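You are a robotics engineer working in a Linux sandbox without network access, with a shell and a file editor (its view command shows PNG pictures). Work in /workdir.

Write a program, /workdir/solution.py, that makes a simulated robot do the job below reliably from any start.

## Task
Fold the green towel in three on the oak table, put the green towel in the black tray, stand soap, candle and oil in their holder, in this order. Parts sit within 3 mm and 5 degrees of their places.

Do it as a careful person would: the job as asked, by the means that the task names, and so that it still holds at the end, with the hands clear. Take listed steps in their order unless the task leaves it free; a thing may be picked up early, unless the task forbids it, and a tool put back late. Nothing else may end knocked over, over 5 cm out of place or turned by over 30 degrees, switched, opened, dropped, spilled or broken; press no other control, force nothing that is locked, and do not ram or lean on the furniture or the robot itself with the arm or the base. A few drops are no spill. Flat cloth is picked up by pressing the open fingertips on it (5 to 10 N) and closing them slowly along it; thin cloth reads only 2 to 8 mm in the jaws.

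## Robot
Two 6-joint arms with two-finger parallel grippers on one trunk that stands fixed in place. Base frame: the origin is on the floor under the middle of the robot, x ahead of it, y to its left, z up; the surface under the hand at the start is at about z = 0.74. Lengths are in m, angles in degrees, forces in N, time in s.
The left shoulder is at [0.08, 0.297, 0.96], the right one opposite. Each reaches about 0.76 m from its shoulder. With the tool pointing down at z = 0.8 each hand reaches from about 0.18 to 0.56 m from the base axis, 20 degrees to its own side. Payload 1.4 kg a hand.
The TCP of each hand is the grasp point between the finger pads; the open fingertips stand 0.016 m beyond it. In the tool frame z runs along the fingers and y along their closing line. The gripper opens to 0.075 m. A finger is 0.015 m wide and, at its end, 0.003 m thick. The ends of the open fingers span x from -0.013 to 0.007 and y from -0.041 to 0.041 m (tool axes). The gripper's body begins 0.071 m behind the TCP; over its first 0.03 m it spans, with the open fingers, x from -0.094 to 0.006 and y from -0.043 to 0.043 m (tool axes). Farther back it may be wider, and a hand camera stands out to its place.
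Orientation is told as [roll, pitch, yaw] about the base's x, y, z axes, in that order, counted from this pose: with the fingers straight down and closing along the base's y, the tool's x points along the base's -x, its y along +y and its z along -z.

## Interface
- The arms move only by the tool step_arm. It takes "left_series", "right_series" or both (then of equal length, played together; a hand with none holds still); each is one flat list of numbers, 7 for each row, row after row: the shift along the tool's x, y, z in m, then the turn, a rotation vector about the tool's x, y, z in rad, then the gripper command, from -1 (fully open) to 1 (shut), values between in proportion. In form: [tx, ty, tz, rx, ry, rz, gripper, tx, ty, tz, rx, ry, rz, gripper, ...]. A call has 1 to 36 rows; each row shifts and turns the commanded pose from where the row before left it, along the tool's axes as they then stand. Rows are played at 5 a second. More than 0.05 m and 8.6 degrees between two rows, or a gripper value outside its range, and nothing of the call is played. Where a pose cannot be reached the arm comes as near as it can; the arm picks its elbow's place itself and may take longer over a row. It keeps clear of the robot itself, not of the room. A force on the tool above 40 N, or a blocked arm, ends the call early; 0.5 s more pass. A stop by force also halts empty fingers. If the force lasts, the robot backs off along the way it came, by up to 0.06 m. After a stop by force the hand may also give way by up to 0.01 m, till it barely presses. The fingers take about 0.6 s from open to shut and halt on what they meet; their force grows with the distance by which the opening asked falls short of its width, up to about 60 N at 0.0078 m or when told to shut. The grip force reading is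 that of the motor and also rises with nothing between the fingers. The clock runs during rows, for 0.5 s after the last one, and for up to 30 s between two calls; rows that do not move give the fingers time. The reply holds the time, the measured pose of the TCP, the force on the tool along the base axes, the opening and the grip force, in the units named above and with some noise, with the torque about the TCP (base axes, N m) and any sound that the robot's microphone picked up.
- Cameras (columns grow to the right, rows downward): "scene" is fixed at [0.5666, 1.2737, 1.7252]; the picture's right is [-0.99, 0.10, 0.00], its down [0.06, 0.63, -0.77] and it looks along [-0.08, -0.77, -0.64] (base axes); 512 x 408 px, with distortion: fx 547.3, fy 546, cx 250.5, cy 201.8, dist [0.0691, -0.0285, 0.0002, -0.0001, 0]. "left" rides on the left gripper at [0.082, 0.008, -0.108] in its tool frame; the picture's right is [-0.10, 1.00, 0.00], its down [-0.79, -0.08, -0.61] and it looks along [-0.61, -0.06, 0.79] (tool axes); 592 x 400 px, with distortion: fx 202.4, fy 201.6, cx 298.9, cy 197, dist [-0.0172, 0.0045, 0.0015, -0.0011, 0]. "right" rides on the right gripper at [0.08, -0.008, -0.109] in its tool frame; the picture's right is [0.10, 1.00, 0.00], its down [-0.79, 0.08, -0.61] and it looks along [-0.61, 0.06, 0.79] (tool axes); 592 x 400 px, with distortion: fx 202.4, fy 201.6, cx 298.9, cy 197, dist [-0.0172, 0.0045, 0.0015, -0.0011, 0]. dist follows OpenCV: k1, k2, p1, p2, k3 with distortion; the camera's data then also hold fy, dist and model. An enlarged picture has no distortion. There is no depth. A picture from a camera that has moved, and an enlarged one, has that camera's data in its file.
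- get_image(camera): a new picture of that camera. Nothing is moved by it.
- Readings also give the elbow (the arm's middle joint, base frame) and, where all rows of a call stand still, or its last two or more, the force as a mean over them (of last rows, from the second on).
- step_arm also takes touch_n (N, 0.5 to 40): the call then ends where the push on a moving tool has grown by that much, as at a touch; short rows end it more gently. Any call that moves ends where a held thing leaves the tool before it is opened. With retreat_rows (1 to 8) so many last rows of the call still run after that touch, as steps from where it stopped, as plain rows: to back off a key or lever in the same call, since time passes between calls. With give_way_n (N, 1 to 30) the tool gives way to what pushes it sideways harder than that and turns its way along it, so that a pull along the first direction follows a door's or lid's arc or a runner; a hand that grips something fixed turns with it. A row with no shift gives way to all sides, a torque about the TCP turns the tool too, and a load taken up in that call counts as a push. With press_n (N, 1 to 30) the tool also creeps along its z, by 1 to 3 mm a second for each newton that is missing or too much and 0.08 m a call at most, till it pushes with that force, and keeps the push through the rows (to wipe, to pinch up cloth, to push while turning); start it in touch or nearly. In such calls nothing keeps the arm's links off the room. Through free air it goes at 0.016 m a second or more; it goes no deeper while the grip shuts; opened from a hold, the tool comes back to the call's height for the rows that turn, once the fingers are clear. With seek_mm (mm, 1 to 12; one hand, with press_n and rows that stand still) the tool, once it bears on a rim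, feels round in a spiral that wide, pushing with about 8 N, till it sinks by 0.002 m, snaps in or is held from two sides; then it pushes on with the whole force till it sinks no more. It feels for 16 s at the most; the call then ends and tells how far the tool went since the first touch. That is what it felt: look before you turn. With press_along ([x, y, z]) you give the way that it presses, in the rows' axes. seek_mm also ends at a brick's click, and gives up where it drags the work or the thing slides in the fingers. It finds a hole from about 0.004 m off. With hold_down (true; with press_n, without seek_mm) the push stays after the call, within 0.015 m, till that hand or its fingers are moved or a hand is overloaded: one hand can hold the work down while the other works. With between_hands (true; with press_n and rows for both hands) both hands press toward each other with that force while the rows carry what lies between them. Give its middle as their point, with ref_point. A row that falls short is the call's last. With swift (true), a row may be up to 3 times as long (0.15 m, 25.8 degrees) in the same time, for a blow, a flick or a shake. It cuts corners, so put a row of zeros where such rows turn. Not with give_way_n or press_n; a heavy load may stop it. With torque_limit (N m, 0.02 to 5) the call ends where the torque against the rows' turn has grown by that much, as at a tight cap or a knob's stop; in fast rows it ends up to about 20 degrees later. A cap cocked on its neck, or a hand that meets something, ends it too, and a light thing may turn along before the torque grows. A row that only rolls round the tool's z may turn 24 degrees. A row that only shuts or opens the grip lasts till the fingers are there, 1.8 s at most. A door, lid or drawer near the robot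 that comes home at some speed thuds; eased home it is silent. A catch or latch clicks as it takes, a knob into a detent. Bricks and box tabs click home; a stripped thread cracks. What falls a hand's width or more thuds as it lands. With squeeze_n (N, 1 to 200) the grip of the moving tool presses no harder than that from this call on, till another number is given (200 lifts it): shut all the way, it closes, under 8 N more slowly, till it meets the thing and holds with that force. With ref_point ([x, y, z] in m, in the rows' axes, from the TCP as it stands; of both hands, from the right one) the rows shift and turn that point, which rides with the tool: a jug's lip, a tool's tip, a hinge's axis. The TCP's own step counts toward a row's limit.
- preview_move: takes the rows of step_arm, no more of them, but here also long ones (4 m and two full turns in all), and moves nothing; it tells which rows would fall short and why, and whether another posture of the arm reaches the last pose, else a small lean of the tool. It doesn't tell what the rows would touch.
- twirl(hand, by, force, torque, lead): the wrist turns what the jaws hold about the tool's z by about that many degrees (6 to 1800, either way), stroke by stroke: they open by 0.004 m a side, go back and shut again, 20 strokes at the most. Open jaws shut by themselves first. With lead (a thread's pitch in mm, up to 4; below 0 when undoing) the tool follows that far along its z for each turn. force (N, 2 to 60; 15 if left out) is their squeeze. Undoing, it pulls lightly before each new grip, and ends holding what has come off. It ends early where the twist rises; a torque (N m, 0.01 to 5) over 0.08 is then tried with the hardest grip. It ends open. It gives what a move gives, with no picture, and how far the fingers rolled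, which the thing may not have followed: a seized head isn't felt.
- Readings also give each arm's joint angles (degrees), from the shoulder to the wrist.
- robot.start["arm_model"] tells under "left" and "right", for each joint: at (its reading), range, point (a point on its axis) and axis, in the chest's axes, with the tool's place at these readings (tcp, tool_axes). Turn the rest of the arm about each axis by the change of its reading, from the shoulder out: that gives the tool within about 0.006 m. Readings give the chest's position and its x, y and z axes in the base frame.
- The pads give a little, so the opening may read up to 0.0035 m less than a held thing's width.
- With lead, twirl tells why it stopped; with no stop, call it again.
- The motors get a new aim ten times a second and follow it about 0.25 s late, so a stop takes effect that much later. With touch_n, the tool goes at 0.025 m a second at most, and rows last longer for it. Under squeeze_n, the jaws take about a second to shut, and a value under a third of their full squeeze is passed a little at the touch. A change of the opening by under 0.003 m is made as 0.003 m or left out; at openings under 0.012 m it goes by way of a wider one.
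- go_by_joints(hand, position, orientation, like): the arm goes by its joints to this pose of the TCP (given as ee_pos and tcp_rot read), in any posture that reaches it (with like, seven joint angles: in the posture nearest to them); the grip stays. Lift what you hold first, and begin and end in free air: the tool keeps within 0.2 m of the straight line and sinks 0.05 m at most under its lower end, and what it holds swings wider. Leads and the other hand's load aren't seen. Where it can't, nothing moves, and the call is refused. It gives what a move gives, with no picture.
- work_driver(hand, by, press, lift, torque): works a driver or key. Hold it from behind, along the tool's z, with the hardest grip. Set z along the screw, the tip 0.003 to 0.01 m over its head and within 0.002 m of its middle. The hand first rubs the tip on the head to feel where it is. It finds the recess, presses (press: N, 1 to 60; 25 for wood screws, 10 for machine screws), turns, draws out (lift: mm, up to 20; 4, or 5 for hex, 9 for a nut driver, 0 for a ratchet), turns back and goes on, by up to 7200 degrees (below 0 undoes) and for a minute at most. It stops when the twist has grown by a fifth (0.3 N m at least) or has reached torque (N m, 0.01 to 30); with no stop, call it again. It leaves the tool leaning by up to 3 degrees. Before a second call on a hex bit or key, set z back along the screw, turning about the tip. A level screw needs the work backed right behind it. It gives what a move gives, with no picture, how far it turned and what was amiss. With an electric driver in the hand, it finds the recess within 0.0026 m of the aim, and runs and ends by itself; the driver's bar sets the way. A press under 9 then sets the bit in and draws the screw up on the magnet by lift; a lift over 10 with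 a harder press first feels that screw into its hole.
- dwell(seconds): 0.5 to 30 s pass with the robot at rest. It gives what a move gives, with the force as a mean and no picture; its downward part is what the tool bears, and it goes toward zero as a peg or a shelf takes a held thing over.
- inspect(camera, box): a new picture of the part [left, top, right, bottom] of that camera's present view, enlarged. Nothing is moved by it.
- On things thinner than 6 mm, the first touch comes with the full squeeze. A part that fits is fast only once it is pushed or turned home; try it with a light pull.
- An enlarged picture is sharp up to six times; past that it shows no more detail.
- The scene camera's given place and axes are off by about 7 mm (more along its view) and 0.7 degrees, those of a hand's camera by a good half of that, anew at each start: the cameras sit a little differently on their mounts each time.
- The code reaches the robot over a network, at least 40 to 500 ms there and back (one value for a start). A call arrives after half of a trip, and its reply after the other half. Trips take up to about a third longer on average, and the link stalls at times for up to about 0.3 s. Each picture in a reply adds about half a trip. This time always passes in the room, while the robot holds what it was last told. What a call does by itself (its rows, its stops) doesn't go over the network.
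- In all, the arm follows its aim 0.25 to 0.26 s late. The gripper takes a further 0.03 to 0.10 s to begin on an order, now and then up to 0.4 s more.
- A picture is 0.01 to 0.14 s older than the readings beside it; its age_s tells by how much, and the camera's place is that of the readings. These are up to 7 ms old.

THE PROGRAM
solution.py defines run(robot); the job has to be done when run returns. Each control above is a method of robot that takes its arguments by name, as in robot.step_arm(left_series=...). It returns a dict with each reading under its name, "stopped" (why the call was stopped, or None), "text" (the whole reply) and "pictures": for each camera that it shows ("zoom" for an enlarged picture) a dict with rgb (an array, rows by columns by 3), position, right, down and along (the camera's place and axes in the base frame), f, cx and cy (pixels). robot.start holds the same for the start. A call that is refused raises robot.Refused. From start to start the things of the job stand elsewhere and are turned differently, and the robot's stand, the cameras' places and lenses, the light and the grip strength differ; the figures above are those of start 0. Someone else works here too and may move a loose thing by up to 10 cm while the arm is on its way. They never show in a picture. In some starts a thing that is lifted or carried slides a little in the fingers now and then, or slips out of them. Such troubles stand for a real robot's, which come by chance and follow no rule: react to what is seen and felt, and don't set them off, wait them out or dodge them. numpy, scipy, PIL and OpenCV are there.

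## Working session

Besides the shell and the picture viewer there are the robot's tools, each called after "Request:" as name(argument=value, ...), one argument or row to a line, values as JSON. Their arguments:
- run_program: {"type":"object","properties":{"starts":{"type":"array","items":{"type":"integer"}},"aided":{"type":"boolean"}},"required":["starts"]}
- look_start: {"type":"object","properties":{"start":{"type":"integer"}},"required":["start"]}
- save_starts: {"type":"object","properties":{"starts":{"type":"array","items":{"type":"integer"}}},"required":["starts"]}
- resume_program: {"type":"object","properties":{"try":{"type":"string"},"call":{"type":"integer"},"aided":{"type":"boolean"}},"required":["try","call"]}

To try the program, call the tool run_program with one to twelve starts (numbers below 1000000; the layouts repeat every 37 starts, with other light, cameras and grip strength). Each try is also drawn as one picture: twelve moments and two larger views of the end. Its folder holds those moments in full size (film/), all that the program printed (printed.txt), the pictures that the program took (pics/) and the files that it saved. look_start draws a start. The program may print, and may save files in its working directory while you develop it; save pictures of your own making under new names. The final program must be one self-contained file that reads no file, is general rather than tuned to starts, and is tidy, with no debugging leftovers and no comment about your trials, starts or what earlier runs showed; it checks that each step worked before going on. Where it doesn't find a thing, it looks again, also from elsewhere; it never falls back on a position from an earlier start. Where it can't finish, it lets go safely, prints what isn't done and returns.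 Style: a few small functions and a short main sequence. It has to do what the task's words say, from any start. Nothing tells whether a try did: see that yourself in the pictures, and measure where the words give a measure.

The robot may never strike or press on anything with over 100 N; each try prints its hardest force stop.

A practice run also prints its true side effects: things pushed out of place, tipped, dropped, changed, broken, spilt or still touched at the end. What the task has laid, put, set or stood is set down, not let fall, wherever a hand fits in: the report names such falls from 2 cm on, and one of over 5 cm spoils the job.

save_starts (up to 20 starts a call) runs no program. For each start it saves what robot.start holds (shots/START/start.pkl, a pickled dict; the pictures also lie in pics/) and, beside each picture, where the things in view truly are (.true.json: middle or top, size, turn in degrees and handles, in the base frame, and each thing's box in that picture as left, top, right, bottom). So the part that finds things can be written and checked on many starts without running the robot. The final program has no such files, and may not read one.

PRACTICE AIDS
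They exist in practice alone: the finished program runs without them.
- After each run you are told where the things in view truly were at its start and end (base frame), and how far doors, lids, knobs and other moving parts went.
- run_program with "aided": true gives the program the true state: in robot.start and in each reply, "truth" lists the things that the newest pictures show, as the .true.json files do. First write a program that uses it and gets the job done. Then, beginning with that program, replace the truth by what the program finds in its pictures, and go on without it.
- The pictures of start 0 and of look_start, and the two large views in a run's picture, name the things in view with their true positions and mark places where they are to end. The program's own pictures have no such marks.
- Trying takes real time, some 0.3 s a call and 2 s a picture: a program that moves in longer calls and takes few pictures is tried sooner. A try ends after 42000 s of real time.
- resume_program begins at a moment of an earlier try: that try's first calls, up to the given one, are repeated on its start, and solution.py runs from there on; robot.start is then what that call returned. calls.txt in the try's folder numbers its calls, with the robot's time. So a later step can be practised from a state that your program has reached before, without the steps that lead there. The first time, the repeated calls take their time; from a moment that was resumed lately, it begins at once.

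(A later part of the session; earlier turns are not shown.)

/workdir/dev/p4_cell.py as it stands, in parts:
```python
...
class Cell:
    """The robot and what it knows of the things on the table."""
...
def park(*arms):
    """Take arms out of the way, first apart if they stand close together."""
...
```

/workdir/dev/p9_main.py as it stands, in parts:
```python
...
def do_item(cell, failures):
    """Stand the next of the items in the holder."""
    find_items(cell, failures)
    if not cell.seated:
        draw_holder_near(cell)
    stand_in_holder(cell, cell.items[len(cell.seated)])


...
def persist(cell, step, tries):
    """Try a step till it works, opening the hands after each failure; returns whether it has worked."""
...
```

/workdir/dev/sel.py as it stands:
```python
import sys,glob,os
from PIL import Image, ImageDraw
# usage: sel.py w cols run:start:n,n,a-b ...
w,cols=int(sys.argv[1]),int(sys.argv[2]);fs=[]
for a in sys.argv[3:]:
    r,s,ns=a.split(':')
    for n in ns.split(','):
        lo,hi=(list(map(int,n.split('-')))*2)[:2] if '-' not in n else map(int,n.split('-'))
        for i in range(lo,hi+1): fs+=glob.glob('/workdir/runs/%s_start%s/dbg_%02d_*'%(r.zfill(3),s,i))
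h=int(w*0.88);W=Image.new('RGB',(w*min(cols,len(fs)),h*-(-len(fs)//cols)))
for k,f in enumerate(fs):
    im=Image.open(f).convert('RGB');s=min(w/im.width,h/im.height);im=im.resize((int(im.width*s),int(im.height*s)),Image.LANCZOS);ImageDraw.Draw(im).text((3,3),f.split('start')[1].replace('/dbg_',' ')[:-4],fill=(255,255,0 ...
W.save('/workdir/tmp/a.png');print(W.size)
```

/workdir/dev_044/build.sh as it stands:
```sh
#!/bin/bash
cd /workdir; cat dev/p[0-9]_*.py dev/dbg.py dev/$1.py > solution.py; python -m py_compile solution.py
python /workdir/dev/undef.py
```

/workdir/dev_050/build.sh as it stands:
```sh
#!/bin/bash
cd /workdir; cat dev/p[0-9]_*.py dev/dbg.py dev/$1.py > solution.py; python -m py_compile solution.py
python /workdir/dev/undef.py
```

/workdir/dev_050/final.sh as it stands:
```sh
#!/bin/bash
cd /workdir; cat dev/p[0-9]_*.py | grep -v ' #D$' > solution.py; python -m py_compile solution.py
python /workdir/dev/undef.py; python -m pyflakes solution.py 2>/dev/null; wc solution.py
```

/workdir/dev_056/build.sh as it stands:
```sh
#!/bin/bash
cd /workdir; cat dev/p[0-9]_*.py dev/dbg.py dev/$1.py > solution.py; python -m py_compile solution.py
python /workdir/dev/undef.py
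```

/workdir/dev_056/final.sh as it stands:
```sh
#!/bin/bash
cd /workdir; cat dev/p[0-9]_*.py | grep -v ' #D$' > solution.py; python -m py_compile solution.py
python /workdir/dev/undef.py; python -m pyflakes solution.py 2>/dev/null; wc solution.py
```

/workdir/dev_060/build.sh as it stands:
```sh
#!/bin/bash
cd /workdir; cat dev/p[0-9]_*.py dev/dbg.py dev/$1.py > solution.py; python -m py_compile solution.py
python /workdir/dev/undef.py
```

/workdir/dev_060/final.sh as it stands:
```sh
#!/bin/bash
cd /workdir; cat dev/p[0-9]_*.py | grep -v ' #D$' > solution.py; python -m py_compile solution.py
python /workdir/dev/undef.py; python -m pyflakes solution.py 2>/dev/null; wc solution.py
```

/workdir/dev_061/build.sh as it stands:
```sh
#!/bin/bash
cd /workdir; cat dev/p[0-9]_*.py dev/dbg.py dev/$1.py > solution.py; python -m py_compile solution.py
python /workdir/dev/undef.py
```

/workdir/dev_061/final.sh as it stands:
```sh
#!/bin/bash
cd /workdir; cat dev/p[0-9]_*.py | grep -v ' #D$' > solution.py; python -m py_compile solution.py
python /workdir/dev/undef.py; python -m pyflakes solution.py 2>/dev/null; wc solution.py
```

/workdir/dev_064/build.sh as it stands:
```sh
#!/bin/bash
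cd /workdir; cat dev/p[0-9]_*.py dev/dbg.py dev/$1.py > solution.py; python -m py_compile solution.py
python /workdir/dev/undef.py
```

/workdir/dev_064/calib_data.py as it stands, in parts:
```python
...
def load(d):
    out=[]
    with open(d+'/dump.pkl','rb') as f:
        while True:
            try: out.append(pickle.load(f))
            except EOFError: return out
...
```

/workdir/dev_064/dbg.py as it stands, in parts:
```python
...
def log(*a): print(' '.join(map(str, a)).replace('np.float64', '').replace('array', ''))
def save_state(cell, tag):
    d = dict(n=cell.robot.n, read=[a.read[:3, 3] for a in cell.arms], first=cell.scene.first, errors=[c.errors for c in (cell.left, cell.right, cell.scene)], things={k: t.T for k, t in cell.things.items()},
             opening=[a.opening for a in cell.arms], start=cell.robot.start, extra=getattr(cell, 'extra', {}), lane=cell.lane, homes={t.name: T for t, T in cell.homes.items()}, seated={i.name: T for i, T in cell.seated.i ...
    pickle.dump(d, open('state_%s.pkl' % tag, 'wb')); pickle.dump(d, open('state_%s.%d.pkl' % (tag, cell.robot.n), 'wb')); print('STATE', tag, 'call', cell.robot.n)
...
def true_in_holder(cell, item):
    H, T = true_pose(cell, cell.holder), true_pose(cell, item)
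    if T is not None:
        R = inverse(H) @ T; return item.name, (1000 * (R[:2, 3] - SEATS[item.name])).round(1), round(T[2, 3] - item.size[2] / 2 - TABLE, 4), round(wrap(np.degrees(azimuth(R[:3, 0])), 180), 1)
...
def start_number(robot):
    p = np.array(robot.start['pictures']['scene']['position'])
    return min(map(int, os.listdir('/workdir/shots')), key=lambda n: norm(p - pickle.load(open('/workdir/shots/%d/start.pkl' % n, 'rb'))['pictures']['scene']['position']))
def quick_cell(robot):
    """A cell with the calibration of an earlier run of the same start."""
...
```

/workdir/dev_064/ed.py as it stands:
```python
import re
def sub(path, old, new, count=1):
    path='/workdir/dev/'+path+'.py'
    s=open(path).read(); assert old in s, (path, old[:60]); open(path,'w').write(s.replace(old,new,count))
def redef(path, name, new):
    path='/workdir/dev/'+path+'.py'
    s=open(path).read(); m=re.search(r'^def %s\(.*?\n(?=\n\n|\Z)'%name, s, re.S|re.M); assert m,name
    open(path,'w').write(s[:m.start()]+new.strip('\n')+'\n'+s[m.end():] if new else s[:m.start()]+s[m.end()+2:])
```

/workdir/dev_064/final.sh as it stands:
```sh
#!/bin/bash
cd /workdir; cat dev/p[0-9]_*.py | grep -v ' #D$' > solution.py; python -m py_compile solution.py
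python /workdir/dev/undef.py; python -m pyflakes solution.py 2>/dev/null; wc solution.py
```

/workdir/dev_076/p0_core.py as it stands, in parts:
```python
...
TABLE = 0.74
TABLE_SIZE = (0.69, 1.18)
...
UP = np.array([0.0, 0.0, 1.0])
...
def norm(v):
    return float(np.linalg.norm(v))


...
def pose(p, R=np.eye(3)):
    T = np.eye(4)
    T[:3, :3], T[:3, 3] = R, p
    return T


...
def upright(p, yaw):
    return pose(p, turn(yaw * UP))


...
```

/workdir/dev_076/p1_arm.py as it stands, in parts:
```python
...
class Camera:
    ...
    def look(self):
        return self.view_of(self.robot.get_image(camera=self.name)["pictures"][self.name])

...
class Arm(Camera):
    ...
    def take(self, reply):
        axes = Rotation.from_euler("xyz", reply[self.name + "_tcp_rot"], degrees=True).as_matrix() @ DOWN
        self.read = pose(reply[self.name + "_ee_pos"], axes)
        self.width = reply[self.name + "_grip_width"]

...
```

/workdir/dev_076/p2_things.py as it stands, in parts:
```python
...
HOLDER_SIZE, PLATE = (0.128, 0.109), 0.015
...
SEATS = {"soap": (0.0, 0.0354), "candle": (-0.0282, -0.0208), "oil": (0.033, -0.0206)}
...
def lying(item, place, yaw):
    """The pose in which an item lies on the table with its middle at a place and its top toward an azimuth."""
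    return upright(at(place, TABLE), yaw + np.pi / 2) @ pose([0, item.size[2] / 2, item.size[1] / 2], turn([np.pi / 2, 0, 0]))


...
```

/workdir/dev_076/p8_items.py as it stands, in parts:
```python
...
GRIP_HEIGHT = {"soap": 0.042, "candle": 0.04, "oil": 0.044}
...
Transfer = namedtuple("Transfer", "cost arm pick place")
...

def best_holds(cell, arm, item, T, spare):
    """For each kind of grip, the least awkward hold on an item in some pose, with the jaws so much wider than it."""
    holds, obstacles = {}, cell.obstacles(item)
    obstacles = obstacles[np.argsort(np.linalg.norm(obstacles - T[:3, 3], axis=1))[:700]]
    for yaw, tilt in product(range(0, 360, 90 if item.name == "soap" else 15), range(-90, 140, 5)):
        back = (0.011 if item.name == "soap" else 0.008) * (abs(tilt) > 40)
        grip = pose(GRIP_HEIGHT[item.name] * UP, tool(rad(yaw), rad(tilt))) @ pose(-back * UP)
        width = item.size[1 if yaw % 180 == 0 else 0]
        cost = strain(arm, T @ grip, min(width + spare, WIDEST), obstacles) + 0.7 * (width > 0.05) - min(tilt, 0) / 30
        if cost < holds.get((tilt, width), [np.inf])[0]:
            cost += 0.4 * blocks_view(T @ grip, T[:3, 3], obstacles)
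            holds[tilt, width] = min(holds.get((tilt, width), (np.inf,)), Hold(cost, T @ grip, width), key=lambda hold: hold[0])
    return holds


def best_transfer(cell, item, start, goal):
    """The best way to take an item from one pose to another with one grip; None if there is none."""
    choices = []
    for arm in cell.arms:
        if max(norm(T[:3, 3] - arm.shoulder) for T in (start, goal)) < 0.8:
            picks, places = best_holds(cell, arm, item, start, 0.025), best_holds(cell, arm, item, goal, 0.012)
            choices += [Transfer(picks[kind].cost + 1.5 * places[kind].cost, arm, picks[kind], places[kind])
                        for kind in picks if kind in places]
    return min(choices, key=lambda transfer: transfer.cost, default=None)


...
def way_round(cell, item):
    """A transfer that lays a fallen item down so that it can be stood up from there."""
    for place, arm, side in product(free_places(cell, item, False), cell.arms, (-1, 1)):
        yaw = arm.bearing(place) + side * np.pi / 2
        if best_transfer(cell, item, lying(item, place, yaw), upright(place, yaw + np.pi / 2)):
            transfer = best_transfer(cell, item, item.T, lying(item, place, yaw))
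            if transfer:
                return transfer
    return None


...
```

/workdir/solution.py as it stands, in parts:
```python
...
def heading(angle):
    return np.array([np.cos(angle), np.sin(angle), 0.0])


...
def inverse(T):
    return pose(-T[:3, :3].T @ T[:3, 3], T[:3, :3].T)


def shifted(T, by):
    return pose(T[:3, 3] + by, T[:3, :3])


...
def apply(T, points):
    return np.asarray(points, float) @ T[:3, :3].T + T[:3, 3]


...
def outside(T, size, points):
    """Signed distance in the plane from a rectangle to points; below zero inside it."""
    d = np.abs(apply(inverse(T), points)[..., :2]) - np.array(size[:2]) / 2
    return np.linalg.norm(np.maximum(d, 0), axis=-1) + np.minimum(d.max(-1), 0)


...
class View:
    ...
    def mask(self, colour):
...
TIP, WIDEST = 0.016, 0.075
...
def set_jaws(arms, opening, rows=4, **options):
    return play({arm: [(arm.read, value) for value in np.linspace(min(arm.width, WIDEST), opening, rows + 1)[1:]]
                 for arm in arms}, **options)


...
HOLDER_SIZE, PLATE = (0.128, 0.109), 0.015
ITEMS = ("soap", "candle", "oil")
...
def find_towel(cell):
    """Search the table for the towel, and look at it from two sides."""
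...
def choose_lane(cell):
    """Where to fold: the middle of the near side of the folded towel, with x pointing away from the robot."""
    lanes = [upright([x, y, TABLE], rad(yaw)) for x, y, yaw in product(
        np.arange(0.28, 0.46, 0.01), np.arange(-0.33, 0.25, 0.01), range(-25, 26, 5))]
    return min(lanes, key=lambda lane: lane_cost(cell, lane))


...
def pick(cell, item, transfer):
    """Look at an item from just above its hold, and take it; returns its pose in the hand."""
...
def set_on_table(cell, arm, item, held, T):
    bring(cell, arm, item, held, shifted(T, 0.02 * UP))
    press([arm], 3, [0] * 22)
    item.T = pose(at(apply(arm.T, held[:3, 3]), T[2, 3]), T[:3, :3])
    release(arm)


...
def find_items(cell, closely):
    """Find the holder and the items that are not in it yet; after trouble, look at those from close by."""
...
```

```bash
cd /workdir/dev && python - <<'EOF'
from ed import *
sub('p8_items','def best_holds(cell, arm, item, T, spare):','def best_holds(cell, arm, item, T, spare, lower=0.0):')
sub('p8_items','grip = pose(GRIP_HEIGHT[item.name] * UP, tool','grip = pose((GRIP_HEIGHT[item.name] - lower) * UP, tool')
redef('p8_items','best_transfer','''
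def best_transfer(cell, item, start, goal, lowerings=(0.0,)):
    """The best way to take an item from one pose to another with one grip, so much nearer its foot; None if there is none."""
    choices = []
    for arm, lower in product(cell.arms, lowerings):
        if max(norm(T[:3, 3] - arm.shoulder) for T in (start, goal)) < 0.8:
            picks = best_holds(cell, arm, item, start, 0.025, lower)
            places = picks and best_holds(cell, arm, item, goal, 0.012, lower)
            choices += [Transfer(picks[kind].cost + 1.5 * places[kind].cost + 10 * lower, arm, picks[kind], places[kind])
                        for kind in picks if kind in places]
    return min(choices, key=lambda transfer: transfer.cost, default=None)
''')
sub('p8_items','transfer = best_transfer(cell, item, item.T, lying(item, place, yaw))','transfer = best_transfer(cell, item, item.T, lying(item, place, yaw), (0.0, 0.01, 0.02, 0.028))')
EOF
cat > x27.py <<'EOF'
def experiment(robot):
    now = robot.start; robot.start = pickle.load(open('/workdir/shots/2052/start.pkl', 'rb')); cell = Cell(robot); cell.extra = {}
    e, _ = pickle.load(open('/workdir/runs/076_start2052/replay_cal.pkl', 'rb'))
    for c, x in zip((cell.left, cell.right, cell.scene), e): c.errors = x
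    for k, T in pickle.load(open('/workdir/tmp/s2052.pkl', 'rb')).items(): cell.things[k].T = T
    cell.items[2].T = upright([0.399, 0.259, TABLE], 0); cell.lane = pose([0.45, -0.2, TABLE])
    for it in cell.items[:2]: cell.seated[it] = pose([*SEATS[it.name], PLATE])
    cell.left.wall = cell.right.wall = cell.table.T @ pose([TABLE_SIZE[0] / 2, 0, 0])
    for a in cell.arms: a.take(now)
    persist(cell, lambda cell, n: do_item(cell, n + 1), 4)
    park(*cell.arms); cell.scene.look()
EOF
./build.sh x27; sed -n '/^def intrusion/,/^$/p' p6_lane.py
```

```text
def intrusion(cell, lane, points):
    """How far points lie within the room that the towel and the hands need; below zero outside of it."""
    return -outside(*patch(lane, -0.15, 0.34, -0.5, WIDTH / 2 + 0.09 + 0.15 * side_lean(cell.left, lane)), points)
```

Request:
resume_program(
  try="076_start2052",
  call=379,
)

```text
start 2052: the program ran to its end; ended at 862 s after 85 calls; force stops 0; side effects: none; picture: runs/078_start2052/film.png
truly, at the start (base frame, m): green towel middle [0.509, -0.192, 0.771], its own corners [[0.441, -0.078, 0.748], [0.54, -0.146, 0.743], [0.574, -0.326, 0.743], [0.541, -0.136, 0.757]], 17% lying open; oak table top [0.585, -0.13, 0.74], turned 90.0 degrees; guest tray top [0.572, -0.509, 0.745], turned -79.0 degrees; stone holder middle [0.49, 0.367, 0.755], turned -29.0 degrees; guest soap middle [0.589, 0.128, 0.77], turned -51.0 degrees; votive candle middle [0.346, 0.417, 0.767], turned -59.0 degrees; bath oil middle [0.38, 0.166, 0.782], turned 119.0 degrees
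truly, at the end (base frame, m): green towel middle [0.579, -0.491, 0.756], its own corners [[0.718, -0.389, 0.748], [0.428, -0.442, 0.77], [0.441, -0.558, 0.754], [0.725, -0.521, 0.753]], 35% lying open; oak table top [0.585, -0.13, 0.74], turned 90.0 degrees; guest tray top [0.572, -0.509, 0.745], turned -79.0 degrees; stone holder middle [0.49, 0.367, 0.755], turned -29.0 degrees; guest soap middle [0.506, 0.398, 0.786], turned -29.0 degrees; votive candle middle [0.456, 0.362, 0.783], turned -56.0 degrees; bath oil middle [0.508, 0.334, 0.798], turned 11.0 degrees
```

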